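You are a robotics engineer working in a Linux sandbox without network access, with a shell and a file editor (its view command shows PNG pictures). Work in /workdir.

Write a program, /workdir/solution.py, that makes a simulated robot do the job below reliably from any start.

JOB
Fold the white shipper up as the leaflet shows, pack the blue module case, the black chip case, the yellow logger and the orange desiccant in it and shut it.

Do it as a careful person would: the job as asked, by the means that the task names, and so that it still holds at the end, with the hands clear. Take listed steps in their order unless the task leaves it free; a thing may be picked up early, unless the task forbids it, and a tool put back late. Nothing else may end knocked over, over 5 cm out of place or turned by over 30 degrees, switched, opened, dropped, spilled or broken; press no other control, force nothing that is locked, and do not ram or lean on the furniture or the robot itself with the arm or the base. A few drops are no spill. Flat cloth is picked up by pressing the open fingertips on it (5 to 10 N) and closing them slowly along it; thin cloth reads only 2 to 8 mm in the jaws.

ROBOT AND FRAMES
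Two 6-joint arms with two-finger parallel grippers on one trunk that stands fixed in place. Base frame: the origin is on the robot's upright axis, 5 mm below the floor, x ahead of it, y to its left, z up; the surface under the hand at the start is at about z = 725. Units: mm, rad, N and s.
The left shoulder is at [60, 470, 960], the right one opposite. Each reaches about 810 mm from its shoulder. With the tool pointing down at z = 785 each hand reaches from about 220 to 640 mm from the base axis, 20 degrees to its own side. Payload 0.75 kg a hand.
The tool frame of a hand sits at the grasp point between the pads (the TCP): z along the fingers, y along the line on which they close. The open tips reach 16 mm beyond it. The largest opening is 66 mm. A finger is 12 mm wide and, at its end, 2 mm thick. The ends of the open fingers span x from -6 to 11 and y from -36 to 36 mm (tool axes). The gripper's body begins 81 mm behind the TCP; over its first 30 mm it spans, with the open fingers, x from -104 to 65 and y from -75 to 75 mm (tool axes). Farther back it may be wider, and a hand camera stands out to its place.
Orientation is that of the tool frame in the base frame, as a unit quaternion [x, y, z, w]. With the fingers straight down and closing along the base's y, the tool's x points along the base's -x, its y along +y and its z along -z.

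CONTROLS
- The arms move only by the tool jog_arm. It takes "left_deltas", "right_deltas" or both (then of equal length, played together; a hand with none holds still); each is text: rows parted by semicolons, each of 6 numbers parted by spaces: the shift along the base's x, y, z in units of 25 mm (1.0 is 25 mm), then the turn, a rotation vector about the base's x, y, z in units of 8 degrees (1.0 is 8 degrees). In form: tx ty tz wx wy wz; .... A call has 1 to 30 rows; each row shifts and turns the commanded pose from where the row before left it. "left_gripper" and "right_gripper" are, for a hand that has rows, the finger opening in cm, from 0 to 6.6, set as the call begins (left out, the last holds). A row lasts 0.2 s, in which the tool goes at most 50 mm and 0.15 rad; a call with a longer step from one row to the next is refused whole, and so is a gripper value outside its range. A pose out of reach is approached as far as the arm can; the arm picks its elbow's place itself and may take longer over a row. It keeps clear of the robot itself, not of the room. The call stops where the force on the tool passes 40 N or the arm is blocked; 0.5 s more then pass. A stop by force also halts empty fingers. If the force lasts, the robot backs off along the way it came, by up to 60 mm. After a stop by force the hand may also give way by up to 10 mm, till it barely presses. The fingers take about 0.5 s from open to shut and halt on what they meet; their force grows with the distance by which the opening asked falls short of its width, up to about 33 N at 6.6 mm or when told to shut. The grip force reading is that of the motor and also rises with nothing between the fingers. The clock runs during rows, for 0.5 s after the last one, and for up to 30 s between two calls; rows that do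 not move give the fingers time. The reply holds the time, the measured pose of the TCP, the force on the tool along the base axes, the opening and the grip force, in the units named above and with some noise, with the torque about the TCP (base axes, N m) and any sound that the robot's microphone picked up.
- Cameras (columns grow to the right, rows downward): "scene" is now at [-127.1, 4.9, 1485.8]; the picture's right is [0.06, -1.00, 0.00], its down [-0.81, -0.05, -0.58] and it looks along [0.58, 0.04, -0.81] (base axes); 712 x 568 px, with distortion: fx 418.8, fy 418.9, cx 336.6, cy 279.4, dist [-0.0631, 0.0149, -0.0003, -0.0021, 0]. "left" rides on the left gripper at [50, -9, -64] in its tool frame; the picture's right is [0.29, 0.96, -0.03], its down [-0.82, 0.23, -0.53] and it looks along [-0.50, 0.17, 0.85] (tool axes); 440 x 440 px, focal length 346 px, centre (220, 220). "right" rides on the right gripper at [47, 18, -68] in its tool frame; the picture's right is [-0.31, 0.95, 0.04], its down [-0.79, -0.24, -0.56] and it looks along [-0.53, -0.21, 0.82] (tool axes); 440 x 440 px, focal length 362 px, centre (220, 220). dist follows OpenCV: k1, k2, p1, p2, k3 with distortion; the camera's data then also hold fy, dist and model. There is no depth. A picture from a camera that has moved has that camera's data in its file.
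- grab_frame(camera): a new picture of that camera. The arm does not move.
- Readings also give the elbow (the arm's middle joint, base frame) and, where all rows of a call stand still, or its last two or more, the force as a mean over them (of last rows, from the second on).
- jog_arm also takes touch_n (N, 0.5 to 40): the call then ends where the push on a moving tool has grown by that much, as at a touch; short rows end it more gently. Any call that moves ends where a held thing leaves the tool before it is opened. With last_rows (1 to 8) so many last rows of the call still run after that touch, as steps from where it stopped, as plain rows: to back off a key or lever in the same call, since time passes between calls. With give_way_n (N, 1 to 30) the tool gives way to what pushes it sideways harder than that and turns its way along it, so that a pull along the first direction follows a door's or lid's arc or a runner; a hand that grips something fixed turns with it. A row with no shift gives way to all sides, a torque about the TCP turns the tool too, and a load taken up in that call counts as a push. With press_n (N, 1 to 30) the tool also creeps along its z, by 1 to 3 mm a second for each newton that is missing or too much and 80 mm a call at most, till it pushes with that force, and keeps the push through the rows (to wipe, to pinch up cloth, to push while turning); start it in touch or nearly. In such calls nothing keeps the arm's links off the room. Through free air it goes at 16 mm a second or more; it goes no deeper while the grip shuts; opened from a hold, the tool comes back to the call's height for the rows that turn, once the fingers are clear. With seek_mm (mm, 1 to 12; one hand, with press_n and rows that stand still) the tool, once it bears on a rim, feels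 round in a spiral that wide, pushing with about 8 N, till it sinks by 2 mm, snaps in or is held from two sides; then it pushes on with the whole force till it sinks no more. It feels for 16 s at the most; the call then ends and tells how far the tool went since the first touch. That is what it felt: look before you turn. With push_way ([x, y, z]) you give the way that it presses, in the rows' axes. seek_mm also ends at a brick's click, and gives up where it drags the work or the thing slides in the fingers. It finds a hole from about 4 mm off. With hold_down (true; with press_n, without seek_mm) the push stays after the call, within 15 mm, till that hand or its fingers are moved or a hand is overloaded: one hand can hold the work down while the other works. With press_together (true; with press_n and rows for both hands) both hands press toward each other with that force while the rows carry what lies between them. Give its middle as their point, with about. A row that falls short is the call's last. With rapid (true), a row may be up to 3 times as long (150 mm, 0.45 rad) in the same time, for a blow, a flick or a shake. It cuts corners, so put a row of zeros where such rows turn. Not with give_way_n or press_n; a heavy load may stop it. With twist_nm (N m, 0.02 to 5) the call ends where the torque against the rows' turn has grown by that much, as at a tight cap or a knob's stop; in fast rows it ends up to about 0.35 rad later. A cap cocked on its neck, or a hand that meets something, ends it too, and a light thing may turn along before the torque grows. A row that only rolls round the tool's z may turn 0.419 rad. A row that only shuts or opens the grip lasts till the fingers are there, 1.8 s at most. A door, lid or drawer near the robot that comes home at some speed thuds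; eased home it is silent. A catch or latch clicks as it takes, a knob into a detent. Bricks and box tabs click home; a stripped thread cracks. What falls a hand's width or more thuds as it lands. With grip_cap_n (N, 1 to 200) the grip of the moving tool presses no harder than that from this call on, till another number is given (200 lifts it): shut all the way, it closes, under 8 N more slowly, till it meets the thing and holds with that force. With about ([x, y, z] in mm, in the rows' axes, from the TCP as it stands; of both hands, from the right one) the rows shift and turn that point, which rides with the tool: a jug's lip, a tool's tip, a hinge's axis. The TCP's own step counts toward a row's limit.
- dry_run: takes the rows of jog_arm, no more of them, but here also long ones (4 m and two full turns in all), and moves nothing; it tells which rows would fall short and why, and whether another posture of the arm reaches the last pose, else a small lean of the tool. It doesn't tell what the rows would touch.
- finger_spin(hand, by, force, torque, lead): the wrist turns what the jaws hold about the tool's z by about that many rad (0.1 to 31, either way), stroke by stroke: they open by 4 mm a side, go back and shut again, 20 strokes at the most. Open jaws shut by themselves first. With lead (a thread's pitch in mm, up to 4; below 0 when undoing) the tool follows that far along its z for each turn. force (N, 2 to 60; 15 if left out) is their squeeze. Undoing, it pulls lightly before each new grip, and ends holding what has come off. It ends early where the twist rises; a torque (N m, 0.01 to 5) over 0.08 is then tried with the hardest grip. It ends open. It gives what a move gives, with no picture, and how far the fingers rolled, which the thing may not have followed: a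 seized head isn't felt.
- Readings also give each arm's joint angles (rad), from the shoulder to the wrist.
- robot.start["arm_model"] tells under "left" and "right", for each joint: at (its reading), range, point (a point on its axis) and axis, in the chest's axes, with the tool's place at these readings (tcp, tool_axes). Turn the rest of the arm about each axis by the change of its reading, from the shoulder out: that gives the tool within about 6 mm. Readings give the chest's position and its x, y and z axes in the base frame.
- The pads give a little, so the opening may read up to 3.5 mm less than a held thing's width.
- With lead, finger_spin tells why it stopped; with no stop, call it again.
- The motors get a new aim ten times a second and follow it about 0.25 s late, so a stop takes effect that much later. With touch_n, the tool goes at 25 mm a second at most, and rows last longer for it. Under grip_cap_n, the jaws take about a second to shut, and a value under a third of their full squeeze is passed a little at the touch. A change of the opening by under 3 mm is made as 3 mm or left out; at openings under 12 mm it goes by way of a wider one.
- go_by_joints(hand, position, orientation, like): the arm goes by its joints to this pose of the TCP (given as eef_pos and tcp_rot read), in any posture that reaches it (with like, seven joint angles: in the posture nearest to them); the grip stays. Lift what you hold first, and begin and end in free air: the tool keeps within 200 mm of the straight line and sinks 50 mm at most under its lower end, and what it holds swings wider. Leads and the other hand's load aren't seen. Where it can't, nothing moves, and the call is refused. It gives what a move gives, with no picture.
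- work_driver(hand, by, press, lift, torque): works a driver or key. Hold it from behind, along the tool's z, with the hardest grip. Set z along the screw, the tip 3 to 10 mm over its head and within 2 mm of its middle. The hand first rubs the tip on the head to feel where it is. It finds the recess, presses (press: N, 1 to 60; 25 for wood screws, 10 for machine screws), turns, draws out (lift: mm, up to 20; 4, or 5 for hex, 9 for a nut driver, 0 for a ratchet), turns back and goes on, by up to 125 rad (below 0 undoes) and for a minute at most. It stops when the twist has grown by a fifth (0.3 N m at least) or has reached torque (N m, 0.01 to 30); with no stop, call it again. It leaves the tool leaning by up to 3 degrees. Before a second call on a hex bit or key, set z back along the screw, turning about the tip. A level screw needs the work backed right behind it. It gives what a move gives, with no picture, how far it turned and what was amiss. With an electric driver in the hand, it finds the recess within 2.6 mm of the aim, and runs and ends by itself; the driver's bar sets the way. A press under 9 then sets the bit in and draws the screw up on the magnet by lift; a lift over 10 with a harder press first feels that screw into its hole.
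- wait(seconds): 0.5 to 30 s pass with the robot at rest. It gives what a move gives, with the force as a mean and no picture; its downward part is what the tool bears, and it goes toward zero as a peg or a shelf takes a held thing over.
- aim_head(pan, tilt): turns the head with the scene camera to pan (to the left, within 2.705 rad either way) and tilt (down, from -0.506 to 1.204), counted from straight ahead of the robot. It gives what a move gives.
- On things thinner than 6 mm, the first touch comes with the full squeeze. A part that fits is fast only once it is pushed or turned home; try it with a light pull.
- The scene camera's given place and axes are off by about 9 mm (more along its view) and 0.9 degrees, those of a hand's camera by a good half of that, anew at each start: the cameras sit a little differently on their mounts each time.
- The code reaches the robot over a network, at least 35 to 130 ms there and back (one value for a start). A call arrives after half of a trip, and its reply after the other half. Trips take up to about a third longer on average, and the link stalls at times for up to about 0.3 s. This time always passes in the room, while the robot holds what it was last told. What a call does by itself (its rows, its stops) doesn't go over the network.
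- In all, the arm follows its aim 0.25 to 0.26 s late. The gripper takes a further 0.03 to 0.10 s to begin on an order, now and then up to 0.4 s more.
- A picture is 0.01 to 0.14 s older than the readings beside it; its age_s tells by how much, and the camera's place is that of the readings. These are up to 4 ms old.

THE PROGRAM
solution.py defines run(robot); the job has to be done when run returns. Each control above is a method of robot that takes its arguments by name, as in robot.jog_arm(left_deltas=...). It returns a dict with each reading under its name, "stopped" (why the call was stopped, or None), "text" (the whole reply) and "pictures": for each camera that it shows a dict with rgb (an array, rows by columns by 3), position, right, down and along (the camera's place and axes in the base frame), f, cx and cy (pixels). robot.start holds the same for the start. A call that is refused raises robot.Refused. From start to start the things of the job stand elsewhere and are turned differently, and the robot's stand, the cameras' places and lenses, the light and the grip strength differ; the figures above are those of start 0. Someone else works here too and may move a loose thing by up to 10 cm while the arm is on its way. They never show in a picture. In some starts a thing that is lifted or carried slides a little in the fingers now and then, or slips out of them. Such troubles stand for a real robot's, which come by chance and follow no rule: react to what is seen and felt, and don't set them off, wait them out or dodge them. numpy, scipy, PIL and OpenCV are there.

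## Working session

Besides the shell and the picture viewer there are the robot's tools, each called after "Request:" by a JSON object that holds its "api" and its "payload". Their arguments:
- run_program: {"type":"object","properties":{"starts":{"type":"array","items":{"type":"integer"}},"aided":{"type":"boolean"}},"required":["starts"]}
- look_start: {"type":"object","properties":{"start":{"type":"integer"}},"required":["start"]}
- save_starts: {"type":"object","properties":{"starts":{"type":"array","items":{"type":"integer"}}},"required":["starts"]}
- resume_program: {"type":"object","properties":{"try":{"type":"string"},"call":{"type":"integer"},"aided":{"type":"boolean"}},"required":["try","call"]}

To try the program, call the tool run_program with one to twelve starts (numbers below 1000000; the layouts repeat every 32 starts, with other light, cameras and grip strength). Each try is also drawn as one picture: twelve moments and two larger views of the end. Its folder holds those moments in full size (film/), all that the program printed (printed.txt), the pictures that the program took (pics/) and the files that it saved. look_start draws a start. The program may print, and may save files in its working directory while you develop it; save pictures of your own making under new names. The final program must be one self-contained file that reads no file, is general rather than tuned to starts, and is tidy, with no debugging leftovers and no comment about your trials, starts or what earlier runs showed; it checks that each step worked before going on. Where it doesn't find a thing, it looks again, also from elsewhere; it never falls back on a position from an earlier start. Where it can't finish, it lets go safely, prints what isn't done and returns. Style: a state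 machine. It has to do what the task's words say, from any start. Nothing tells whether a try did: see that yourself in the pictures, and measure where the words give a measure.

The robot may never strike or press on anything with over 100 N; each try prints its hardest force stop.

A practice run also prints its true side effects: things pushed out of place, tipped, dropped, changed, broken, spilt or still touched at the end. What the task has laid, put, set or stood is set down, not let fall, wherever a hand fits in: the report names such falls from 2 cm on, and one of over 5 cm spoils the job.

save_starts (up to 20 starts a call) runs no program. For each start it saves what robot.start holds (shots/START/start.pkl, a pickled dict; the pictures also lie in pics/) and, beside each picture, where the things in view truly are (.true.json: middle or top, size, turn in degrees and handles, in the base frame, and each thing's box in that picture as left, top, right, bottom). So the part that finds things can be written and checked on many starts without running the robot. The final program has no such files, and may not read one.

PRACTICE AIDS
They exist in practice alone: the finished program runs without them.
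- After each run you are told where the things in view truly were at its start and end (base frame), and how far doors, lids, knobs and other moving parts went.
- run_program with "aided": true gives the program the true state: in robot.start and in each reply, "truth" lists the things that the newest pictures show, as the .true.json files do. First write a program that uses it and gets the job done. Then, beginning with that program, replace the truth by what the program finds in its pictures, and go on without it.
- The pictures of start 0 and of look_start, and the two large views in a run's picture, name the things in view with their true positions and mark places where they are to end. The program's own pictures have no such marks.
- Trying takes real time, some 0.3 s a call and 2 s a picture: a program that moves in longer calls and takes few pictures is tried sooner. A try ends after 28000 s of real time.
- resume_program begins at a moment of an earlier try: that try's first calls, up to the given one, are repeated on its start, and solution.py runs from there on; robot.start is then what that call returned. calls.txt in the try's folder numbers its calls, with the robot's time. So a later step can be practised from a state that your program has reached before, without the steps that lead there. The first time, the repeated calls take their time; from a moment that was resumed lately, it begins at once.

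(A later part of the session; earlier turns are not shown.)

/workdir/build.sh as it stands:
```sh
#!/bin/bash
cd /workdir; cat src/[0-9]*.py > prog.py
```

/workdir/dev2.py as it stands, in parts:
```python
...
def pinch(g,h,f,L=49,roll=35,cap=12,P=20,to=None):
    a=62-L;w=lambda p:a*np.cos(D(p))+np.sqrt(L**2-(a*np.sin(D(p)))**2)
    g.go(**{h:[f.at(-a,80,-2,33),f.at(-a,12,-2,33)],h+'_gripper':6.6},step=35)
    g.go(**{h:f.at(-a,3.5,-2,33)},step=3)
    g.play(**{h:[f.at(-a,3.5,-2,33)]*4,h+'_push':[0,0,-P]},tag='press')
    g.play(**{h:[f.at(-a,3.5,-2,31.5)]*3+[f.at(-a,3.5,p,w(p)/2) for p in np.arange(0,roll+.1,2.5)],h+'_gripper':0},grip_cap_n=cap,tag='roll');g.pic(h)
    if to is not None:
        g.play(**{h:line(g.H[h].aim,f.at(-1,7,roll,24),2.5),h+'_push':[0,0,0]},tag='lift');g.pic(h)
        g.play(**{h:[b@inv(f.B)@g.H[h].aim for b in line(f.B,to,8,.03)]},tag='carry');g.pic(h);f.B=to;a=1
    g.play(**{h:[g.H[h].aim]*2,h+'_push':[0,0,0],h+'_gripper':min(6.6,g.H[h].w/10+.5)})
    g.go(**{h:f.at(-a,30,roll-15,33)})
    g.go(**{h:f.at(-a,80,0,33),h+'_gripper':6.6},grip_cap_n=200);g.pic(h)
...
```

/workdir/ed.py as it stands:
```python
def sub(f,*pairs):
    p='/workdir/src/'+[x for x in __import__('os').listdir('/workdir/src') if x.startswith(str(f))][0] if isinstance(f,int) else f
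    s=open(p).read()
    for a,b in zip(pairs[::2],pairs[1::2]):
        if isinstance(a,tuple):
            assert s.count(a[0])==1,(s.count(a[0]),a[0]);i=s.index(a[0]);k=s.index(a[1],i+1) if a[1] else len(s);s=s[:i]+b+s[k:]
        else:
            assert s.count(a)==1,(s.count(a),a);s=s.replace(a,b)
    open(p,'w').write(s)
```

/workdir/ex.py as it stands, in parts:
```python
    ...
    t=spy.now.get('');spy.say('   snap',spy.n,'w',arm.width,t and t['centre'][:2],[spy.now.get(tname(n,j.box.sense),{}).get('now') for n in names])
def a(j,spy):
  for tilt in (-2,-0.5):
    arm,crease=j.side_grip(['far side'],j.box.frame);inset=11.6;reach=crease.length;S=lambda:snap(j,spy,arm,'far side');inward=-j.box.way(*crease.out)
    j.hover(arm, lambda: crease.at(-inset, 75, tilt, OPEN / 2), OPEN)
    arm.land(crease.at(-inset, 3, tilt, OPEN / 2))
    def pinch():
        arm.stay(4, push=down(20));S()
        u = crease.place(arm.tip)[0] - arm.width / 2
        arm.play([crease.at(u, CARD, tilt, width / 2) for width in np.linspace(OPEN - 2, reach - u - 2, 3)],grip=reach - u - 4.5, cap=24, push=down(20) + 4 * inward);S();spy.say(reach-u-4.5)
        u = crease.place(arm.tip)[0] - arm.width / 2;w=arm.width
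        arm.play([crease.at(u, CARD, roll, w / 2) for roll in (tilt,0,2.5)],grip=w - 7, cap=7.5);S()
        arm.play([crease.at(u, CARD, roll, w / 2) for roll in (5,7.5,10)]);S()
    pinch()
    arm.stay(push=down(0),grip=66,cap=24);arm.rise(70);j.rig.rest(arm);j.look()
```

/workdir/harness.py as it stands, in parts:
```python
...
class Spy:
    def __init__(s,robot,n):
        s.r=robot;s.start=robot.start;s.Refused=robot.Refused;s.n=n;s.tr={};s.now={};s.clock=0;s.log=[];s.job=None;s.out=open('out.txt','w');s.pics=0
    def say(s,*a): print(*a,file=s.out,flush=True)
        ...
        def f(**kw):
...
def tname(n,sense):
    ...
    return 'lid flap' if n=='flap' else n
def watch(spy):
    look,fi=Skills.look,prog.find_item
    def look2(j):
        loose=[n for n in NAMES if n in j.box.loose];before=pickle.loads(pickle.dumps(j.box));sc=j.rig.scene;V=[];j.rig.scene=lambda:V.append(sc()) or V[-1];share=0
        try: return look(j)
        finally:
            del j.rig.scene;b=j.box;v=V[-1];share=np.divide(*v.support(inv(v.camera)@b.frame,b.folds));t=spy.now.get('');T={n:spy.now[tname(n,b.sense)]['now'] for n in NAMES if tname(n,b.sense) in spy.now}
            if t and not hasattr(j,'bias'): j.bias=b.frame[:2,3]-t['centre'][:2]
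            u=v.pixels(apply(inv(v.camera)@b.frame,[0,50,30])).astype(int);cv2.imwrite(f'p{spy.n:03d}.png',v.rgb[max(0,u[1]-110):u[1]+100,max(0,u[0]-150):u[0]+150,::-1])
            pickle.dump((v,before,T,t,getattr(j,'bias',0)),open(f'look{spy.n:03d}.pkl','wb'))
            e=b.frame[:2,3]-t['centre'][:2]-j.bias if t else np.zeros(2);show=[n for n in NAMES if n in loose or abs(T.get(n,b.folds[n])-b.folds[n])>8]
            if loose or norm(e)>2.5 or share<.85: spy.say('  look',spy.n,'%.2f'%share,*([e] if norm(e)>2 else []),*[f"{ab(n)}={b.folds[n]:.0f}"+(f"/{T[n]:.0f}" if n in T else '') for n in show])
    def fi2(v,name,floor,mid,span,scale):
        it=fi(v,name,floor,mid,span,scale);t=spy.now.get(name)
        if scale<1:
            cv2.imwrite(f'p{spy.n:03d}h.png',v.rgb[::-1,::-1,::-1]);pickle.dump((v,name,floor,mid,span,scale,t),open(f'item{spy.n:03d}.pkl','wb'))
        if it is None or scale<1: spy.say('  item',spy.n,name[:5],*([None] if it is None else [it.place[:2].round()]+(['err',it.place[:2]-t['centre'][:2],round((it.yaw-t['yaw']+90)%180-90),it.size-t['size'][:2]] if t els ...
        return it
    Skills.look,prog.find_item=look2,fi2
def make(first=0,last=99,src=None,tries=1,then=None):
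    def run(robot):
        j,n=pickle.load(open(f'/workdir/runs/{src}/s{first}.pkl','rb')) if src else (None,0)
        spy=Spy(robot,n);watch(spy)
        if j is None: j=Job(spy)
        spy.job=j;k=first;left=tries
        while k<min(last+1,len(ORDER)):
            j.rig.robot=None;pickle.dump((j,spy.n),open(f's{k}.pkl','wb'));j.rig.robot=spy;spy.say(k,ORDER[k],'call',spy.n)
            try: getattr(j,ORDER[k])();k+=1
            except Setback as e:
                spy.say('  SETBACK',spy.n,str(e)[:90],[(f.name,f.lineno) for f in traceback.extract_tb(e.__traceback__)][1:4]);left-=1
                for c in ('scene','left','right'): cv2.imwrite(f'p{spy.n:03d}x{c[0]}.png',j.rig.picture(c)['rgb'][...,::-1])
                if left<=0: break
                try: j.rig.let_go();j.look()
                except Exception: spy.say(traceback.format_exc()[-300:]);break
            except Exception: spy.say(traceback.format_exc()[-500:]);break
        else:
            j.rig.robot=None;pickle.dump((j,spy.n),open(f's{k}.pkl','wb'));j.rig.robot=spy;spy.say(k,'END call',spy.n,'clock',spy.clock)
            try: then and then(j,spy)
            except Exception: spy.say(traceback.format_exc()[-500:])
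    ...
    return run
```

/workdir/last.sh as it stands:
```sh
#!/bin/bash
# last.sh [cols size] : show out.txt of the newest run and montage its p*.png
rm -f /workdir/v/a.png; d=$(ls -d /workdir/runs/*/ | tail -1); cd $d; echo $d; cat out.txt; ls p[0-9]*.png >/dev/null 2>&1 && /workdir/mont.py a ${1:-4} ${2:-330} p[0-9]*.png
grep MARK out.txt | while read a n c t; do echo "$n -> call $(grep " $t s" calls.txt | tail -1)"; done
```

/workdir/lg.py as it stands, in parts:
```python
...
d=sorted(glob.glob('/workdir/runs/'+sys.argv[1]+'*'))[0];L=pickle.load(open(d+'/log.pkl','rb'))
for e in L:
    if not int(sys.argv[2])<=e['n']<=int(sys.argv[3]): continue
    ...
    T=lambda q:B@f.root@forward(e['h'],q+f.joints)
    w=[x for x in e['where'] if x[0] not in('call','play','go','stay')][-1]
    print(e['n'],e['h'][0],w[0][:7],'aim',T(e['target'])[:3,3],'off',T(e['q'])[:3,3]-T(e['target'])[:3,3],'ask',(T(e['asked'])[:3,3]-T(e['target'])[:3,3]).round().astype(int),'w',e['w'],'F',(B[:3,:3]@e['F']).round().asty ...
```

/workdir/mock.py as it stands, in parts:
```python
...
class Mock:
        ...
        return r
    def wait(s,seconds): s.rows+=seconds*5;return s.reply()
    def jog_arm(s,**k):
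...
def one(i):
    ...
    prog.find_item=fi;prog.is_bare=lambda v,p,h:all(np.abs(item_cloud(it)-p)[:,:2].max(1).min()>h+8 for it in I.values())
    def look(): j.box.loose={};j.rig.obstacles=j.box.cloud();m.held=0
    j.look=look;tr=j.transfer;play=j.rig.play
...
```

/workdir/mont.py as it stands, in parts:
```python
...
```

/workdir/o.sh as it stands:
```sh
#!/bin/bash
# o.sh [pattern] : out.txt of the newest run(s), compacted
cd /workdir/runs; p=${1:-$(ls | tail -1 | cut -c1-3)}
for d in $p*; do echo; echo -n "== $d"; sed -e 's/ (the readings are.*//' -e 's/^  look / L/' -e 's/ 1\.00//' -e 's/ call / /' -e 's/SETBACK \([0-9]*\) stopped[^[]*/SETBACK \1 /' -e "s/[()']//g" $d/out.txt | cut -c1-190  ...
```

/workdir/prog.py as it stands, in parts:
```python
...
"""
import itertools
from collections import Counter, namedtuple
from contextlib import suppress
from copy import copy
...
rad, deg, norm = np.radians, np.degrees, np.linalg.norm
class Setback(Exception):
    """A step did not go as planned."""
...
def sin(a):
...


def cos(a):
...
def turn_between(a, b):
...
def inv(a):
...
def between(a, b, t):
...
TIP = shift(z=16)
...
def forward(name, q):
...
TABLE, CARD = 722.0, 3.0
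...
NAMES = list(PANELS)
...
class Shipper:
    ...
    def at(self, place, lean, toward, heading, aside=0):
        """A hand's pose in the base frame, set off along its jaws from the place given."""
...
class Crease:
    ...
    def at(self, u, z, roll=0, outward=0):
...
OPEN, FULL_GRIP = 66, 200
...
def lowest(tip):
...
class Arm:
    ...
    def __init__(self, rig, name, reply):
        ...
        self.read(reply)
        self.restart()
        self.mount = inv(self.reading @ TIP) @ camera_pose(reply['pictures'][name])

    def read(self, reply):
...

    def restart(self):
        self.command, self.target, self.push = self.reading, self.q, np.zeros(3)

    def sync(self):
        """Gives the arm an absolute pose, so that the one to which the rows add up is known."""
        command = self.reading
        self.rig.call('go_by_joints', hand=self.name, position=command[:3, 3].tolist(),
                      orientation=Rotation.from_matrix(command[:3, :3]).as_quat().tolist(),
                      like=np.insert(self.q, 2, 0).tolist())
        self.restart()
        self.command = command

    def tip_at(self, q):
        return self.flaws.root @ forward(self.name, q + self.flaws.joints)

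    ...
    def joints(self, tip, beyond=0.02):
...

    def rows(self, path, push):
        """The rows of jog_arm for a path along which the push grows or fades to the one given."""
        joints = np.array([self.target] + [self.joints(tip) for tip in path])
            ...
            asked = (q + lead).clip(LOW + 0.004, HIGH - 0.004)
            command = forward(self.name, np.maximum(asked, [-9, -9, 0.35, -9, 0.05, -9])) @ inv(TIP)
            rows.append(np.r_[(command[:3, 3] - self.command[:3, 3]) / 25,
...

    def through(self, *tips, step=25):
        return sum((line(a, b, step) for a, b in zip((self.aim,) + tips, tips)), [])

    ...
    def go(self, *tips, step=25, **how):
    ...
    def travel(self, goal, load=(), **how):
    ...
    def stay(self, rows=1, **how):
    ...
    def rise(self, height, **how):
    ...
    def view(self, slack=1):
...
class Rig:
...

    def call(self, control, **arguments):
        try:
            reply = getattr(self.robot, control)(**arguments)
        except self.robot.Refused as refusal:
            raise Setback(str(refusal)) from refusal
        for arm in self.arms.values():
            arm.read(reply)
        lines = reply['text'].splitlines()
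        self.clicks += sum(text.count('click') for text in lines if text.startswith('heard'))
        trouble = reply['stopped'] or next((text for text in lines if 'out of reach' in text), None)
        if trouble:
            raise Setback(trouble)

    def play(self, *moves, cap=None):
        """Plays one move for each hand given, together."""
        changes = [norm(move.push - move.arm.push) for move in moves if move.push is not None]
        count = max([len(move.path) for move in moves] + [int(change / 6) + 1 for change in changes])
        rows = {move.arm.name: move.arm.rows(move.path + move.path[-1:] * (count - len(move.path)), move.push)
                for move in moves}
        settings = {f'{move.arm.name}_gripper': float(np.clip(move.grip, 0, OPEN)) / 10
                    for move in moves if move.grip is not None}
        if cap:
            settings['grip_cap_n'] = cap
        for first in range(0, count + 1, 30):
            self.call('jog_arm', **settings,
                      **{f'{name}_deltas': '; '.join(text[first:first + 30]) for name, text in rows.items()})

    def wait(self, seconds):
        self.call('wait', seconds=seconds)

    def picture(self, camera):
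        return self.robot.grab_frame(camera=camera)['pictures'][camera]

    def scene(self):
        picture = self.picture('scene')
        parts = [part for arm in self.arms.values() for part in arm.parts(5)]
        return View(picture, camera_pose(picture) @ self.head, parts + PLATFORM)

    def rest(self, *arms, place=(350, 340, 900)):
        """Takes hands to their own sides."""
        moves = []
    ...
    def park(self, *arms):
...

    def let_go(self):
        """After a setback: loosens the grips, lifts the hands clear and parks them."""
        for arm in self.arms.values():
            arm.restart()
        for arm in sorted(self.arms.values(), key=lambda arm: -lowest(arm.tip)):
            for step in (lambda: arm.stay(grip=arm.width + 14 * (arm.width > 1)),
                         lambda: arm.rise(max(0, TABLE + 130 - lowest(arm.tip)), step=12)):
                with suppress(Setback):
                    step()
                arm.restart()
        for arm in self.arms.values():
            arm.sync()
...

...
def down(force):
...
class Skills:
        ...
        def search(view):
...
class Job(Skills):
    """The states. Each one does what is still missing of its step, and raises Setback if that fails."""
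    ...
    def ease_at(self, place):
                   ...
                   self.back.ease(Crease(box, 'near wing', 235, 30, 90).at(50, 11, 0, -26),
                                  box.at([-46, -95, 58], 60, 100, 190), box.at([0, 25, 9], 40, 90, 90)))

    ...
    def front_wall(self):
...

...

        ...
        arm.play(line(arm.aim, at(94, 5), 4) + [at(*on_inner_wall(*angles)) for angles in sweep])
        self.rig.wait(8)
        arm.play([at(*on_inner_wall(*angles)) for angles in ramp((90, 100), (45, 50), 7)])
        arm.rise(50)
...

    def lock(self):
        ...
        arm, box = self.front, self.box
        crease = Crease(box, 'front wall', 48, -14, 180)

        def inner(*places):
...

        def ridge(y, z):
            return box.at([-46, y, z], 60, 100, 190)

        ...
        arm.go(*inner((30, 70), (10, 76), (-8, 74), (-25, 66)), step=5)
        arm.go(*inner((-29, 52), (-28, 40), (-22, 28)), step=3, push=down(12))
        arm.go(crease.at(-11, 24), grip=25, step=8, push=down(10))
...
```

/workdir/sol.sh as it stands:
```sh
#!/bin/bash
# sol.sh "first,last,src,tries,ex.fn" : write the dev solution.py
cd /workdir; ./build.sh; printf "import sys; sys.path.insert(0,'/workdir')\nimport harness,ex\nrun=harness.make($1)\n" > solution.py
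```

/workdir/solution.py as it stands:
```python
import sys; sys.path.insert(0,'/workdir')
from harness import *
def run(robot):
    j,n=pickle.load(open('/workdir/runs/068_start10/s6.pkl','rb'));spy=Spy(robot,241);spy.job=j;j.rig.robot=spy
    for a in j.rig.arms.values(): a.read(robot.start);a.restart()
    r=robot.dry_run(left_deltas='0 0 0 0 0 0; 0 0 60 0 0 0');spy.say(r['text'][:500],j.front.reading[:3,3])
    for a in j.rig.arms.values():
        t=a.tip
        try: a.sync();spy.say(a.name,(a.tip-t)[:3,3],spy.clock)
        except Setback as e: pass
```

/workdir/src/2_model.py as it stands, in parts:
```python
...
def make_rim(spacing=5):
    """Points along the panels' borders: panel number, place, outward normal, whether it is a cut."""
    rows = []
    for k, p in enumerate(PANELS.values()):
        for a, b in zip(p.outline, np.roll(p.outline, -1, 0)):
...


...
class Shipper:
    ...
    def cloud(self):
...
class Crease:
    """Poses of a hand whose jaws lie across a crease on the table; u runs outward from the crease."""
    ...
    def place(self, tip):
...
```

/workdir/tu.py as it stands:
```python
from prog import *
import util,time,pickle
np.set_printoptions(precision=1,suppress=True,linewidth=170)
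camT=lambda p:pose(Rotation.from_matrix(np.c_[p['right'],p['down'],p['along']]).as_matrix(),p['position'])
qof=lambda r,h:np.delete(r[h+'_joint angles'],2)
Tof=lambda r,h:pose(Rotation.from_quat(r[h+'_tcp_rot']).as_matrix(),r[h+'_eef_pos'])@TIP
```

```bash
cd /workdir && export OMP_NUM_THREADS=1 OPENBLAS_NUM_THREADS=1 && python3 - <<'E'
from ed import sub
sub(1,"import itertools\n","import itertools\nimport re\n")
sub(4,("    def restart(self):","    def tip_at"),'''    def sync(self):
        """Gives the arm an absolute pose, so that the one to which the rows add up is known."""
        self.command = self.reading
        self.rig.call('go_by_joints', hand=self.name, position=self.command[:3, 3].tolist(),
                      orientation=Rotation.from_matrix(self.command[:3, :3]).as_quat().tolist(),
                      like=np.insert(self.q, 2, 0).tolist())

''',
"        self.restart()\n        self.mount","        self.command, self.target, self.push = self.reading, self.q, np.zeros(3)\n        self.mount",
'''    def rows(self, path, push):
        """The rows of jog_arm for a path''','''    def commands(self, path, push):
        """The poses to ask for on a path''',
"        rows = []\n        for k, (q, force)","        commands = []\n        for k, (q, force)",
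("            command = forward(self.name, np.maximum(asked","    def through"),'''            commands.append(forward(self.name, np.maximum(asked, [-9, -9, 0.35, -9, 0.05, -9])) @ inv(TIP))
        self.target, self.push = joints[-1], pushes[-1]
        return commands

    def rows(self, commands):
        steps = [np.r_[(b - a)[:3, 3] / 25, deg(turn_between(a, b)) / 8]
                 for a, b in zip([self.command] + commands, commands)]
        self.command = commands[-1]
        return '; '.join(' '.join(f'{value:.5f}' for value in step) for step in steps)

''',
("    def call(self, control","    def wait("),'''    def call(self, control, **arguments):
        """Uses a control. Gives the row in which something slid off the fingers, if that ended the call."""
        try:
            reply = getattr(self.robot, control)(**arguments)
        except self.robot.Refused as refusal:
            raise Setback(str(refusal)) from refusal
        for arm in self.arms.values():
            arm.read(reply)
        lines = reply['text'].splitlines()
        self.clicks += sum(text.count('click') for text in lines if text.startswith('heard'))
        trouble = reply['stopped'] or next((text for text in lines if 'out of reach' in text), '')
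        slid = re.search(r'row (\\d+).*left the tool', trouble)
        if trouble and not slid:
            raise Setback(trouble)
        return slid and int(slid[1])

    def play(self, *moves, cap=None):
        """Plays one move for each hand given, together."""
        changes = [norm(move.push - move.arm.push) for move in moves if move.push is not None]
        count = max([len(move.path) for move in moves] + [int(change / 6) + 1 for change in changes])
        plans = {move.arm: move.arm.commands(move.path + move.path[-1:] * (count - len(move.path)), move.push)
                 for move in moves}
        settings = {f'{move.arm.name}_gripper': float(np.clip(move.grip, 0, OPEN)) / 10
                    for move in moves if move.grip is not None}
        if cap:
            settings['grip_cap_n'] = cap
        for _ in range(20):
            row = self.call('jog_arm', **settings,
                            **{f'{arm.name}_deltas': arm.rows(plan[:30]) for arm, plan in plans.items()})
            plans = self.resumed(plans, row) if row else {arm: plan[30:] for arm, plan in plans.items()}
            if not any(plans.values()):
                return
        raise Setback('the move keeps being stopped')

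    def resumed(self, plans, row):
        """A stop slackens both arms. Gives the plans that take them back and go on from that row."""
        count = max(map(len, plans.values()))
        plans = {arm: plans.get(arm, [arm.command] * count)[row - 1:] for arm in self.arms.values()}
        for arm in plans:
            arm.sync()
        return {arm: [between(arm.command, plan[0], t) for t in (0.2, 0.4, 0.6, 0.8)] + plan
                for arm, plan in plans.items()}

''',
("    def let_go(self):",None),'''    def let_go(self):
        """After a setback: loosens the grips, lifts the hands clear and parks them."""
        for arm in sorted(self.arms.values(), key=lambda arm: -lowest(arm.tip)):
            for step in (lambda: arm.stay(grip=arm.width + 14 * (arm.width > 1)),
                         lambda: arm.rise(max(0, TABLE + 130 - lowest(arm.tip)), step=12), arm.stay):
                with suppress(Setback):
                    arm.target, arm.push = arm.q, np.zeros(3)
                    arm.sync()
                    step()
        self.park()
''')
sub(7,"crease = Crease(box, 'front wall', 48, -14, 180)","crease = Crease(box, 'front wall', 38, -7, 180)",
"return box.at([-46, y, z], 60, 100, 190)","return box.at([-56, y, z], 60, 104, 194)",
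"box.at([-46, -95, 58], 60, 100, 190)","box.at([-56, -95, 58], 60, 104, 194)")
sub('harness.py',"        if j is None: j=Job(spy)\n","        if j is None: j=Job(spy)\n        elif not j.box.loose: j.box.loose={}\n")
sub('mock.py',"    def wait(s,","    def go_by_joints(s,**k): return s.reply()\n    def wait(s,","j.rig.obstacles=j.box.cloud();m.held=0","j.rig.obstacles=j.box.cloud();m.held=0;return 0")
E
./sol.sh "5,8,'068_start10',1"
```

```text
(no output)
```

Request:
{"api": "resume_program", "payload": {"try": "068_start10", "call": 183, "aided": true}}

```text
start 10: the program ran to its end; ended at 605 s after 68 calls; force stops 1, the hardest at 48 N; side effects: shipper front is still touched; shipper inner is still touched; shipper right side is still touched; picture: runs/070_start10/film.png
truly, at the start (base frame, mm): white shipper middle [477.0, 22.0, 716.0], turned 179.0 degrees; blue module case middle [531.0, 472.0, 723.0], turned 70.0 degrees; white shipper inside top [477.0, 20.0, 717.0], turned 179.0 degrees; black chip case middle [321.0, -405.0, 723.0], turned -74.0 degrees; yellow logger middle [259.0, -496.0, 723.0], turned -22.0 degrees; orange desiccant middle [506.0, 309.0, 724.0], turned 175.0 degrees; white shipper right front ear middle [353.0, 136.0, 716.0], turned to -0.0 degrees (shut 90.0, open 0.0); white shipper wall top middle [479.0, 161.0, 716.0], turned to -0.0 degrees (shut 90.0, open 0.0); white shipper front wall middle [479.0, 133.0, 716.0], turned to -0.0 degrees (shut 90.0, open 0.0); white shipper inner wall middle [480.0, 188.0, 716.0], turned to -0.0 degrees (shut 90.0, open 0.0); white shipper right side middle [351.0, 24.0, 716.0], turned to 0.0 degrees (shut 90.0, open 0.0); white shipper right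 lid wing middle [357.0, -197.0, 716.0], turned to 0.0 degrees (shut 90.0, open 0.0); white shipper lid middle [473.0, -196.0, 716.0], turned to 0.0 degrees (shut 90.0, open 0.0); white shipper right back ear middle [349.0, -87.0, 716.0], turned to 0.0 degrees (shut 90.0, open 0.0); white shipper left front ear middle [605.0, 132.0, 716.0], turned to -0.0 degrees (shut 90.0, open 0.0); white shipper lid flap middle [471.0, -297.0, 716.0], turned to 0.0 degrees (shut 90.0, open 0.0)
truly, at the end (base frame, mm): white shipper middle [417.0, 57.0, 716.0], turned -179.0 degrees; blue module case middle [531.0, 472.0, 723.0], turned 70.0 degrees; black chip case middle [321.0, -405.0, 723.0], turned -74.0 degrees; yellow logger middle [259.0, -496.0, 723.0], turned -22.0 degrees; orange desiccant middle [506.0, 309.0, 724.0], turned 175.0 degrees; white shipper wall top middle [416.0, 141.0, 767.0], turned to 57.0 degrees (shut 90.0, open 0.0); white shipper right front ear middle [343.0, 140.0, 741.0], turned to 90.0 degrees (shut 90.0, open 0.0); white shipper inner wall middle [416.0, 138.0, 744.0], turned to 121.8 degrees (shut 90.0, open 0.0); white shipper front wall middle [416.0, 144.0, 740.0], turned to 90.6 degrees (shut 90.0, open 0.0); white shipper right side middle [314.0, 56.0, 740.0], turned to 87.6 degrees (shut 90.0, open 0.0); white shipper left side middle [519.0, 58.0, 740.0], turned to 87.7 degrees (shut 90.0, open 0.0); white shipper left back ear middle [493.0, -26.0, 742.0], turned to 88.7 degrees (shut 90.0, open 0.0); white shipper back wall middle [418.0, -54.0, 716.0], turned to -0.2 degrees (shut 90.0, open 0.0); white shipper lid middle [419.0, -160.0, 716.0], turned to -0.0 degrees (shut 90.0, open 0.0); white shipper right lid wing middle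 [303.0, -164.0, 716.0], turned to 0.0 degrees (shut 90.0, open 0.0); white shipper left lid wing middle [535.0, -162.0, 716.0], turned to 0.3 degrees (shut 90.0, open 0.0)
truly, parts that move: white shipper right front ear turns from 90 (shut) to 0 (open) degrees: -0 at the start, -41.4 to 129.2 on the way, 90 at the end; white shipper wall top turns from 90 (shut) to 0 (open) degrees: -0 at the start, -0 to 57 on the way, 57 at the end; white shipper front wall turns from 90 (shut) to 0 (open) degrees: -0 at the start, -0.1 to 91.4 on the way, 90.6 at the end; white shipper inner wall turns from 90 (shut) to 0 (open) degrees: -0 at the start, -1.3 to 125 on the way, 121.8 at the end; white shipper right side turns from 90 (shut) to 0 (open) degrees: 0 at the start, 0 to 149.8 on the way, 87.6 at the end; white shipper right lid wing turns from 90 (shut) to 0 (open) degrees: 0 at the start, 0 to 0 on the way, 0 at the end; white shipper lid turns from 90 (shut) to 0 (open) degrees: 0 at the start, 0 to 0.2 on the way, -0 at the end; white shipper right back ear turns from 90 (shut) to 0 (open) degrees: 0 at the start, -41.4 to 145.6 on the way, 86.6 at the end
```

```bash
cd /workdir && ./o.sh; ./lg.py 070 237 275
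```

```text
== 070_start10
5 front_wall 183: | L195 0.92 wt=7/9 | L207 0.91 wt=12/14 | L236 0.86 fw=51/52 wt=31/19 iw=17/30 fs=3/81 ns=80/81
6 lock 236: |  !! 248 [stopped in row 6 right hand: the force on the tool passed its limit at 48 N |  SETBACK 248 [lock, 1426, play, 816, play, 887]
237 l travel aim [  38.  -159.6  125. ] off [-0.5 -0.9  0.5] ask [4 5 7] w 44.1 F [-8 -5  0]
238 l lock aim [  38.  -159.6   72. ] off [-0.5  0.8  1.9] ask [1 3 3] w 44.1 F [2 1 3]
239 l lock aim [ 38.  -84.6  66. ] off [ 1.6 -4.   2.9] ask [3 5 8] w 43.9 F [-9 -8  3]
240 l lock aim [ 38.  -87.6  28. ] off [ 3.3  4.7 15.5] ask [ -4  -5 -11] w 43.7 F [ 0  1 29]
241 l lock aim [ 38.  -75.6  24. ] off [ 4.1  0.5 15.1] ask [-2  1 -5] w 26.5 F [-13 -12  27]
242 l lock aim [ 38.  -80.6  22. ] off [ 4.3  2.  15.6] ask [ 5  2 13] w 20.8 F [ 5  2 13]
243 r rise aim [ 0.3 35.2  8.8] off [-0.5 -2.7  0.4] ask [ 5 -7 10] w 0.0 F [-3  3  3]
244 r rise aim [ 0.3 35.2 88.8] off [-1.6 -1.6 -1.9] ask [ 2 -5 23] w 0.0 F [ 6 -7 -5]
245 r lock aim [-56. -95.  66.] off [-1.6 -2.2 -0.9] ask [ 1 -7 13] w 0.0 F [-3  5  4]
246 l lock aim [ 38.  -83.1  22. ] off [ 3.9  0.9 15. ] ask [ 0 -3  1] w 10.5 F [-2 -1 20]
247 r lock aim [-56. -95.  58.] off [ 1.9 -1.9  4.8] ask [ 1 -7 13] w 0.0 F [-2  5  7]
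248 r lock aim [-56. -92.  55.] off [ 6.  -1.8  5.8] ask [-10  34 -70] w 10.1 F [-1 -1  1]
```

```bash
cd /workdir && export OMP_NUM_THREADS=1 OPENBLAS_NUM_THREADS=1 && python3 - <<'E'
from ed import sub
sub(7,("        arm.go(*inner((-29, 52), (-28, 40)","        self.rig.wait(8)\n        arm.stay(push"),'''        arm.go(*inner((-29, 52), (-28, 42), (-22, 34)), step=3, push=down(12))
        arm.go(crease.at(-11, 32), grip=25, step=8)
        arm.go(crease.at(-6, 32), grip=12, step=8)
        self.back.rise(80)
        self.back.go(ridge(-10, 110), ridge(-95, 80), ridge(-95, 68))
        arm.go(crease.at(-3.5, 32), grip=0, step=8, push=down(18))
        self.back.go(ridge(-95, 58), step=2)
        self.back.play([ridge(-92, 56)] * 5, push=down(21))
        depth = 50 - crease.place(arm.tip)[1]
        for roll in (12, 0, 12, 0, 14, 0, 16, 0, 16, 0, 16):
            width = (10 + depth * sin(max(0, roll - 5))) / cos(roll)
            arm.go(crease.at(-8.5, 50 - (depth + 10 * sin(roll)) / cos(roll), roll, width / 2), push=down(20))
            if roll and self.rig.clicks >= 2:
                break
''')
sub('harness.py',"            return r\n","""            if k=='jog_arm' and s.peek and any(f.name in s.peek for f in traceback.extract_stack()[-6:]):
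                h=s.peek[0];h={'F':s.job.front.name,'K':s.job.back.name}.get(h,h);g=s.grab_frame(camera=h);a=g['pictures'][h]['rgb']
                cv2.imwrite(f'p{s.n:03d}k.png',a[::-1,::-1,::-1] if h!='scene' else a[130:430,200:500,::-1]);s.say('  pk',s.n,*['%.0f'%s.now[tname(n,s.job.box.sense)]['now'] if tname(n,s.job.box.sense) in s.now else '-' for n in s.peek if n in NAMES])
            return r
""","s.pics=0","s.pics=0;s.peek=()","then=None):","then=None,peek=()):","watch(spy)\n        if j","watch(spy);spy.peek=peek\n        if j")
E
./sol.sh "6,6,'070_start10',1,peek=('F','lock','wall top','inner wall')"
```

```text
(no output)
```

Request:
{"api": "resume_program", "payload": {"try": "070_start10", "call": 236, "aided": true}}

```text
start 10: the program ran to its end; ended at 645 s after 60 calls; force stops 0; side effects: none; picture: runs/071_start10/film.png
truly, at the start (base frame, mm): white shipper middle [477.0, 22.0, 716.0], turned 179.0 degrees; blue module case middle [531.0, 472.0, 723.0], turned 70.0 degrees; white shipper inside top [477.0, 20.0, 717.0], turned 179.0 degrees; black chip case middle [321.0, -405.0, 723.0], turned -74.0 degrees; yellow logger middle [259.0, -496.0, 723.0], turned -22.0 degrees; orange desiccant middle [506.0, 309.0, 724.0], turned 175.0 degrees; white shipper right front ear middle [353.0, 136.0, 716.0], turned to -0.0 degrees (shut 90.0, open 0.0); white shipper wall top middle [479.0, 161.0, 716.0], turned to -0.0 degrees (shut 90.0, open 0.0); white shipper front wall middle [479.0, 133.0, 716.0], turned to -0.0 degrees (shut 90.0, open 0.0); white shipper inner wall middle [480.0, 188.0, 716.0], turned to -0.0 degrees (shut 90.0, open 0.0); white shipper right side middle [351.0, 24.0, 716.0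], turned to 0.0 degrees (shut 90.0, open 0.0); white shipper right lid wing middle [357.0, -197.0, 716.0], turned to 0.0 degrees (shut 90.0, open 0.0); white shipper lid middle [473.0, -196.0, 716.0], turned to 0.0 degrees (shut 90.0, open 0.0); white shipper right back ear middle [349.0, -87.0, 716.0], turned to 0.0 degrees (shut 90.0, open 0.0); white shipper left front ear middle [605.0, 132.0, 716.0], turned to -0.0 degrees (shut 90.0, open 0.0); white shipper lid flap middle [471.0, -297.0, 716.0], turned to 0.0 degrees (shut 90.0, open 0.0)
truly, at the end (base frame, mm): white shipper middle [413.0, 53.0, 716.0], turned -179.0 degrees; blue module case middle [531.0, 472.0, 723.0], turned 70.0 degrees; white shipper inside top [413.0, 51.0, 717.0], turned -179.0 degrees; black chip case middle [321.0, -405.0, 723.0], turned -74.0 degrees; yellow logger middle [259.0, -496.0, 723.0], turned -22.0 degrees; orange desiccant middle [506.0, 309.0, 724.0], turned 175.0 degrees; white shipper lid flap middle [418.0, -266.0, 716.0], turned to 0.0 degrees (shut 90.0, open 0.0); white shipper wall top middle [411.0, 170.0, 758.0], turned to 36.4 degrees (shut 90.0, open 0.0); white shipper inner wall middle [412.0, 147.0, 769.0], turned to 73.8 degrees (shut 90.0, open 0.0); white shipper right lid wing middle [301.0, -169.0, 716.0], turned to 0.1 degrees (shut 90.0, open 0.0); white shipper front wall middle [412.0, 155.0, 735.0], turned to 52.2 degrees (shut 90.0, open 0.0); white shipper lid middle [417.0, -164.0, 716.0], turned to 0.0 degrees (shut 90.0, open 0.0); white shipper left lid wing middle [533.0, -166.0, 716.0], turned to 0.3 degrees (shut 90.0, open 0.0); white shipper right side middle [310.0, 51.0, 740.0], turned to 87.1 degrees (shut 90.0, open 0.0);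 white shipper back wall middle [415.0, -58.0, 716.0], turned to -0.0 degrees (shut 90.0, open 0.0); white shipper right back ear middle [339.0, -33.0, 742.0], turned to 86.4 degrees (shut 90.0, open 0.0)
truly, parts that move: white shipper right front ear turns from 90 (shut) to 0 (open) degrees: -0 at the start, -0 to 97.5 on the way, 85.1 at the end; white shipper wall top turns from 90 (shut) to 0 (open) degrees: -0 at the start, -0 to 64 on the way, 36.4 at the end; white shipper front wall turns from 90 (shut) to 0 (open) degrees: -0 at the start, -0.1 to 91.4 on the way, 52.2 at the end; white shipper inner wall turns from 90 (shut) to 0 (open) degrees: -0 at the start, -1.3 to 125.1 on the way, 73.8 at the end; white shipper right side turns from 90 (shut) to 0 (open) degrees: 0 at the start, 0 to 92 on the way, 87.1 at the end; white shipper right lid wing turns from 90 (shut) to 0 (open) degrees: 0 at the start, 0 to 0.1 on the way, 0.1 at the end; white shipper lid turns from 90 (shut) to 0 (open) degrees: 0 at the start, -0.1 to 0 on the way, 0 at the end; white shipper right back ear turns from 90 (shut) to 0 (open) degrees: 0 at the start, 0 to 86.7 on the way, 86.4 at the end
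```

```bash
cd /workdir && ./o.sh; ./lg.py 071 242 290
```

```text
== 071_start10
6 lock 236: |  pk 238 19 30 |  pk 240 19 30 |  pk 242 27 40 |  pk 244 29 90 |  pk 246 32 98 |  pk 248 33 109 |  pk 252 33 124 |  pk 254 38 125 |  pk 256 41 125 |  pk 258 47 124 |  pk 260 58 121 |  pk 262 59 120 |  pk 264 61 119 |  pk 266 61 119 |  pk 268 62 117 |  pk 270 61 118 |  pk 272 63 117 |  pk 274 61 119 |  pk 276 63 116 |  pk 278 61 118 |  pk 280 63 116 |  pk 283 64 116 |  pk 285 63 96 |  pk 288 62 74 |  pk 292 36 74 | L293 0.92 fw=46/52 wt=94/36 iw=20/74 fs=85 ffe=96 ns=84/87 nfe=93 |  SETBACK 293 the tabs did not click home [lock, 1441]
243 l lock aim [ 38.  -87.6  34. ] off [ 3.5  3.8 11.1] ask [ -4  -5 -11] w 43.9 F [ 6  3 26]
245 l lock aim [ 38.  -75.6  32. ] off [ 2.6 -0.6  7.9] ask [-3  0 -8] w 25.6 F [-7 -8 22]
247 l lock aim [ 38.  -80.6  32. ] off [3.5 0.4 7.5] ask [ 2 -1  5] w 19.7 F [4 3 7]
249 r rise aim [ 0.3 35.2  8.8] off [ 0.6 -3.2  1.1] ask [ 5 -7 10] w 0.0 F [-1  1  3]
250 r rise aim [ 0.3 35.2 88.8] off [-1.8 -2.  -2.5] ask [ 2 -5 23] w 0.0 F [ 6 -6 -5]
251 r lock aim [-56. -95.  68.] off [-0.8 -2.  -0.8] ask [ 1 -7 13] w 0.0 F [-3  6  5]
253 l lock aim [ 38.  -83.1  32. ] off [2.6 0.1 7. ] ask [-2 -4 -3] w 10.9 F [ 5  4 13]
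255 r lock aim [-56. -95.  58.] off [ 1.  -2.4  4.6] ask [ 1 -7 13] w 0.0 F [-3  6  7]
257 r lock aim [-56. -92.  56.] off [ 2.1  3.1 -1.3] ask [ -2  18 -29] w 0.0 F [  3 -10  13]
259 l lock aim [ 38.  -83.9  36.2] off [ 2.2 -2.1  0.1] ask [ -6  -1 -17] w 9.7 F [-5 -6 22]
261 l lock aim [ 38.  -83.1  37.4] off [ 1.4 -1.8 -1.7] ask [-3 -5 -5] w 8.2 F [14 11  5]
263 l lock aim [ 38.  -83.9  36.2] off [ 1.9 -2.  -1.5] ask [ -6  -1 -17] w 9.9 F [-5 -6 21]
265 l lock aim [ 38.  -83.1  37.4] off [ 0.9 -1.6 -3.4] ask [-3 -5 -5] w 8.2 F [14 11  5]
267 l lock aim [ 38.  -84.1  36. ] off [ 1.4 -1.9 -3.3] ask [ -7  -1 -18] w 10.5 F [-4 -6 20]
269 l lock aim [ 38.  -83.1  37.4] off [-0.2 -2.1 -5.8] ask [-3 -5 -5] w 8.2 F [14 12  4]
271 l lock aim [ 38.  -84.3  35.8] off [-0.4 -2.4 -5.3] ask [ -7   0 -18] w 11.3 F [-4 -6 16]
273 l lock aim [ 38.  -83.1  37.4] off [-0.9 -3.  -8.5] ask [-3 -5 -5] w 8.2 F [15 11  3]
275 l lock aim [ 38.  -84.3  35.8] off [-1.4 -2.7 -7.8] ask [ -7   0 -18] w 11.5 F [-6 -9 17]
277 l lock aim [ 38.  -83.1  37.4] off [-1.4 -3.5 -9.9] ask [-3 -5 -5] w 8.2 F [15 10  1]
279 l lock aim [ 38.  -84.3  35.8] off [-1.8 -3.8 -9. ] ask [ -7   0 -18] w 12.2 F [-6 -8 16]
282 l lock aim [ 38.  -84.3  35.8] off [-2.  -3.7 -7.7] ask [4 4 8] w 12.6 F [-7 -7 -8]
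284 l lock aim [ 38.  -84.3  35.8] off [-1.6 -3.6 -7.9] ask [4 4 8] w 40.5 F [-4 -3  1]
286 l rise aim [ 38.  -84.3 105.8] off [-0.1 -0.8  1.7] ask [ 6  6 26] w 40.3 F [-1  1 -3]
287 l rest aim [ -68.  -285.2  186.5] off [ 0.9 -2.2  1.6] ask [2 1 7] w 65.9 F [6 3 0]
289 r rise aim [-56. -92.  56.] off [-1.3  1.6  1.3] ask [ 5 -6 29] w 0.0 F [-1  1 -1]
290 r rise aim [-56. -92. 136.] off [ 1.9 -0.5 -2.4] ask [ 5 -2 27] w 0.0 F [ 3 -7 -6]
```

```bash
cd /workdir && for r in 030 031 032 033; do echo "== $r"; sed -n '5,30p' runs/${r}_start7/solution.py | grep -v "^def run" | sed -e 's/;g.pic(h)//g' -e "s/,tag='[a-z]*'//g" -e 's/right/R/g' -e 's/^ *//' | cut -c1-130 | head -12; grep " pic " runs/${r}_start7/out.txt | sed -E 's/.*fw=([0-9]*).*iw=([0-9]*).*ls=([0-9]*).*wt=([0-9]*).*/\1,\4,\2,s\3/' | cut -c1-20 | tr '\n' ' '; echo; done
```

```text
== 030
f=Flap(g.B,[0,-86.6],-90,.01,180)
I=lambda fw,b,w=66,r=36,roll=0:f.at(*roll_pt(fw,b,r),roll,w/2+1)
seg=lambda a,b,n,**k:[I(*x,**k) for x in np.linspace(a,b,n+1)[1:]]
g.go(R=[f.at(20,125,-10),f.at(42,125,0,33),f.at(42,80,0,33)],R_gripper=6.6)
g.play(R=line(g.R.aim,I(52,49),6)+seg((52,49),(80,85),8))
g.play(R=seg((80,85),(76,112),6))
g.play(R=seg((76,112),(86,130),6),R_push=[0,0,-6]);g.mark('f2')
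for w,z in ((50,22),(38,20),(26,18),(14,16),(0,16)):
g.go(R=f.at(-w/2+3 if w<45 else -10,z,0) if w>0 else f.at(-4,z,0),R_gripper=w/10,step=4);say(g.r['text'][-80:] if 'sound' in g.r['
g.pic('scene');g.mark('f3')
89,31,42,s82 91,38,55,s82 90,29,90,s83 87,30,96,s84 87,27,103,s84 88,20,110,s84 87,19,111,s84 87,18,111,s85 87,18,111,s85 
== 031
f=Flap(g.B,[0,-86.6],-90,.01,180)
g.go(R=f.at(-1,33,0),R_gripper=5.4,step=6,R_push=[0,0,-4])
for w,z in ((40,33),(30,32),(22,28),(14,24),(0,22)):
g.go(R=f.at(-w/2+1.5 if w<35 else -8,z,0) if w>0 else f.at(-3.5,z,0),R_gripper=w/10,step=8)
g.play(R=[g.R.aim]*4,R_push=[0,0,-15])
g.play(R=[g.R.aim]*2,R_push=[0,0,0]);g.play(R=[g.R.aim]*2,R_gripper=4)
g.go(R=sh(g.R.aim,[0,0,60]))
g.pic('scene');g.mark('f3')
88,33,98,s83 89,33,102,s84 90,35,109,s85 89,41,116,s86 90,57,121,s87 90,59,120,s87 88,46,106,s87 52,30,69,s87 52,30,69,s87 
== 032
f=Flap(g.B,[0,-86.6],-90,.01,180)
W=34
I=lambda u,z:f.at(u,z,0,W/2+1)
g.go(R=[f.at(20,125,-10),I(42,125),I(42,72)],R_gripper=W/10)
g.go(R=[I(30,70),I(10,76),I(-8,72),I(-18,65)],step=5)
for z in (56,48,40,32,24):
g.go(R=I(-19,z),step=3,R_push=[0,0,-12])
g.mark('f2')
for w,z in ((20,26),(0,22)):
g.go(R=f.at(-w/2+1.5,z,0) if w>0 else f.at(-3.5,z,0),R_gripper=w/10,step=8)
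for p in (5,10,15,20,25):
w=(10+28*np.sin(D(p-5)))/np.cos(D(p))
88,30,40,s82 88,39,66,s82 90,35,80,s82 90,36,90,s83 88,38,103,s84 89,43,108,s85 89,47,113,s86 90,56,122,s87 90,59,120,s87 90,60,119,s87 90,61,118,s88 90,61,118,s88 90,61,117,s88 90,61,117,s88 
== 033
f=Flap(g.B,[35,-86.6],-90,-10,180)
W=38
I=lambda u,z:f.at(u,z,0,W/2+1)
g.go(R=[f.at(20,125,-10),I(42,125),I(42,72)],R_gripper=W/10)
g.go(R=[I(30,70),I(10,76),I(-8,74),I(-22,66)],step=5)
g.go(R=[I(-25,52),I(-24,40),I(-20,30)],step=3,R_push=[0,0,-8])
g.go(R=f.at(-8.5,28,0),R_gripper=2,step=8,R_push=[0,0,-3])
g.go(R=f.at(-3.5,26,0),R_gripper=0,step=8)
free(g,'left')
K=lambda z:at(g,'left',[-42,-80,z],40,150,60)
g.go(left=[at(g,'left',[-42,-10,85],40,150,60),K(75),K(60)]);g.pic('scene');g.mark('f2')
g.go(left=K(55),step=2)
90,27,37,s82 90,31,92,s83 90,30,105,s84 89,33,112,s85 90,38,124,s87 90,45,124,s87 90,51,123,s87 90,56,121,s87 90,58,120,s87 90,58,120,s87 84,38,94,s87    pic 12 r  [416.0, 52,31,74,s87 
```

```bash
cd /workdir && export OMP_NUM_THREADS=1 OPENBLAS_NUM_THREADS=1 && python3 - <<'E'
from ed import sub
sub('ex.py',("def a(j,spy):",None),'''def a(j,spy):
    arm,box,K=j.front,j.box,j.back;crease=Crease(box,'front wall',38,-7,180)
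    inner=lambda w,*P:[crease.at(u,z,0,w/2+1) for u,z in P]
    ridge=lambda y,z:box.at([-56,y,z],60,104,194)
    def S():
        v=arm.view();cv2.imwrite(f'p{spy.n:03d}h.png',v.rgb[::-1,::-1,::-1]);spy.say('  ',spy.n,*['%.0f'%spy.now.get(tname(n,box.sense),{}).get('now',-1) for n in ('front wall','wall top','inner wall','far side','far front ear')])
    arm.travel(crease.at(50,125,0,29),grip=56)
    arm.go(*inner(56,(50,72)))
    arm.go(*inner(56,(30,72),(10,80),(-12,78),(-32,66),(-37,56)),step=5);S()
    K.rise(80);K.go(ridge(-10,110),ridge(-95,82),ridge(-95,70));K.go(ridge(-95,60),step=2);S()
    for f in (14,24):
        K.play([K.tip]*3,push=box.way(0,.35*f,-f));S()
    arm.go(*inner(56,(-37,45),(-33,36)),step=3,push=down(5));S()
    K.play([K.tip]*3);S()
    for w,u,z in ((38,-28,28),(26,-20,22),(16,-13,19),(10,-8,17)):
        arm.go(*inner(w,(u,z)),step=6,grip=w,cap=14);S()
    K.play([K.tip]*3);S()
    arm.stay(3,push=down(18));S()
''')
E
./sol.sh "6,5,'070_start10',1,ex.a"
```

```text
(no output)
```

Request:
{"api": "resume_program", "payload": {"try": "070_start10", "call": 236, "aided": true}}

```text
start 10: the program ran to its end; ended at 615 s after 32 calls; force stops 0; side effects: shipper front is still touched; shipper inner is still touched; shipper roll is still touched; shipper right side is still touched; picture: runs/072_start10/film.png
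truly, at the start (base frame, mm): white shipper middle [477.0, 22.0, 716.0], turned 179.0 degrees; blue module case middle [531.0, 472.0, 723.0], turned 70.0 degrees; white shipper inside top [477.0, 20.0, 717.0], turned 179.0 degrees; black chip case middle [321.0, -405.0, 723.0], turned -74.0 degrees; yellow logger middle [259.0, -496.0, 723.0], turned -22.0 degrees; orange desiccant middle [506.0, 309.0, 724.0], turned 175.0 degrees; white shipper right front ear middle [353.0, 136.0, 716.0], turned to -0.0 degrees (shut 90.0, open 0.0); white shipper wall top middle [479.0, 161.0, 716.0], turned to -0.0 degrees (shut 90.0, open 0.0); white shipper front wall middle [479.0, 133.0, 716.0], turned to -0.0 degrees (shut 90.0, open 0.0); white shipper inner wall middle [480.0, 188.0, 716.0], turned to -0.0 degrees (shut 90.0, open 0.0); white shipper right side middle [351.0, 24.0, 716.0], turned to 0.0 degrees (shut 90.0, open 0.0); white shipper right lid wing middle [357.0, -197.0, 716.0], turned to 0.0 degrees (shut 90.0, open 0.0); white shipper lid middle [473.0, -196.0, 716.0], turned to 0.0 degrees (shut 90.0, open 0.0); white shipper right back ear middle [349.0, -87.0, 716.0], turned to 0.0 degrees (shut 90.0, open 0.0); white shipper left front ear middle [605.0, 132.0, 716.0], turned to -0.0 degrees (shut 90.0, open 0.0); white shipper lid flap middle [471.0, -297.0, 716.0], turned to 0.0 degrees (shut 90.0, open 0.0)
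truly, at the end (base frame, mm): white shipper middle [417.0, 57.0, 716.0], turned 180.0 degrees; blue module case middle [531.0, 472.0, 723.0], turned 70.0 degrees; black chip case middle [321.0, -405.0, 723.0], turned -74.0 degrees; yellow logger middle [259.0, -496.0, 723.0], turned -22.0 degrees; orange desiccant middle [506.0, 309.0, 724.0], turned 175.0 degrees; white shipper right front ear middle [344.0, 141.0, 741.0], turned to 90.0 degrees (shut 90.0, open 0.0); white shipper inner wall middle [417.0, 138.0, 743.0], turned to 111.0 degrees (shut 90.0, open 0.0); white shipper front wall middle [417.0, 144.0, 740.0], turned to 90.5 degrees (shut 90.0, open 0.0); white shipper wall top middle [417.0, 140.0, 766.0], turned to 69.1 degrees (shut 90.0, open 0.0); white shipper right side middle [315.0, 58.0, 740.0], turned to 88.3 degrees (shut 90.0, open 0.0); white shipper left side middle [519.0, 57.0, 740.0], turned to 88.3 degrees (shut 90.0, open 0.0); white shipper left back ear middle [491.0, -27.0, 741.0], turned to 88.7 degrees (shut 90.0, open 0.0); white shipper back wall middle [416.0, -54.0, 716.0], turned to 0.0 degrees (shut 90.0, open 0.0); white shipper lid middle [416.0, -160.0, 716.0], turned to -0.0 degrees (shut 90.0, open 0.0); white shipper right lid wing middle [300.0, -162.0, 716.0], turned to 0.0 degrees (shut 90.0, open 0.0); white shipper left lid wing middle [532.0, -163.0, 716.0], turned to 0.3 degrees (shut 90.0, open 0.0)
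truly, parts that move: white shipper right front ear turns from 90 (shut) to 0 (open) degrees: -0 at the start, -0 to 97.1 on the way, 90 at the end; white shipper wall top turns from 90 (shut) to 0 (open) degrees: -0 at the start, -0 to 69.2 on the way, 69.1 at the end; white shipper front wall turns from 90 (shut) to 0 (open) degrees: -0 at the start, -0 to 91.4 on the way, 90.5 at the end; white shipper inner wall turns from 90 (shut) to 0 (open) degrees: -0 at the start, -0 to 111.3 on the way, 111 at the end; white shipper right side turns from 90 (shut) to 0 (open) degrees: 0 at the start, 0 to 88.3 on the way, 88.3 at the end; white shipper right lid wing turns from 90 (shut) to 0 (open) degrees: 0 at the start, 0 to 0 on the way, 0 at the end; white shipper lid turns from 90 (shut) to 0 (open) degrees: 0 at the start, 0 to 0.1 on the way, -0 at the end; white shipper right back ear turns from 90 (shut) to 0 (open) degrees: 0 at the start, 0 to 0 on the way, 0 at the end
```

```bash
cd /workdir && sed -i "s/w=\[x for x in e\['where'\] if x\[0\] not in('call','play','go','stay')\]\[-1\]/w=([('',)]+[x for x in e['where'] if x[0] not in('call','play','go','stay')])[-1]/; s/'aim',T(e\['target'\])\[:3,3\],'off',T(e\['q'\])\[:3,3\]-T(e\['target'\])\[:3,3\],'ask',(T(e\['asked'\])\[:3,3\]-T(e\['target'\])\[:3,3\]).round().astype(int)/I(T(e['target'])[:3,3]),'off',I(T(e['q'])[:3,3]-T(e['target'])[:3,3])/; s/(B\[:3,:3\]@e\['F'\]).round().astype(int)/I(B[:3,:3]@e['F'])/; s/^for e in L:/I=lambda v:' '.join('%d'%round(x) for x in v)\nfor e in L:/" lg.py; ./o.sh; ./lg.py 072 239 290; ./last.sh 6 250 >/dev/null
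```

```text
== 072_start10
6 END 236 clock 0: |   240 91 32 52 80 96 |   245 91 33 51 80 96 |   247 91 36 48 80 96 |   249 90 46 42 81 95 |   251 90 42 74 83 93 |   253 90 45 77 84 93 |   255 90 47 82 85 92 |   257 90 48 92 85 92 |   259 89 50 100 86 91 |   261 89 57 107 87 90 |  !! 262 [stopped in row 4 left hand: the held thing left the tool; the commanded pose is now the measured one] |   266 90 69 111 88 90 |   268 90 69 111 88 90
239 l  38 -79 56 off 2 -5 4 w 55.4 F -10 -10 7
241 r rise 0 35 9 off 0 -2 0 w 0.0 F -5 4 4
242 r rise 0 35 89 off -1 -1 0 w 0.0 F 6 -6 -5
243 r  -56 -95 70 off -4 -1 -1 w 0.0 F -3 6 4
244 r  -56 -95 60 off -4 -2 -1 w 0.0 F -3 5 4
246 r  -60 -97 59 off 1 1 -4 w 0.0 F -4 3 20
248 r  -59 -96 55 off 1 0 -1 w 0.0 F -5 -1 31
250 l  38 -83 36 off 2 0 7 w 55.6 F 2 0 16
252 r  -58 -95 53 off 1 1 0 w 0.0 F -5 4 38
254 l  38 -79 28 off 2 4 8 w 38.2 F -3 -2 13
256 l  38 -81 22 off 2 6 9 w 28.3 F 6 8 12
258 l  38 -83 19 off 2 6 9 w 24.1 F 6 6 13
260 l  38 -85 17 off 3 5 8 w 17.6 F 5 7 15
262 r  -59 -96 54 off 0 2 -1 w 0.0 F 0 1 2
265 l  38 -85 17 off 1 2 1 w 8.2 F -1 -1 9
265 r  -59 -96 54 off 0 3 -2 w 0.0 F 1 -8 18
267 l  38 -85 17 off 0 2 1 w 8.2 F 1 1 22
```

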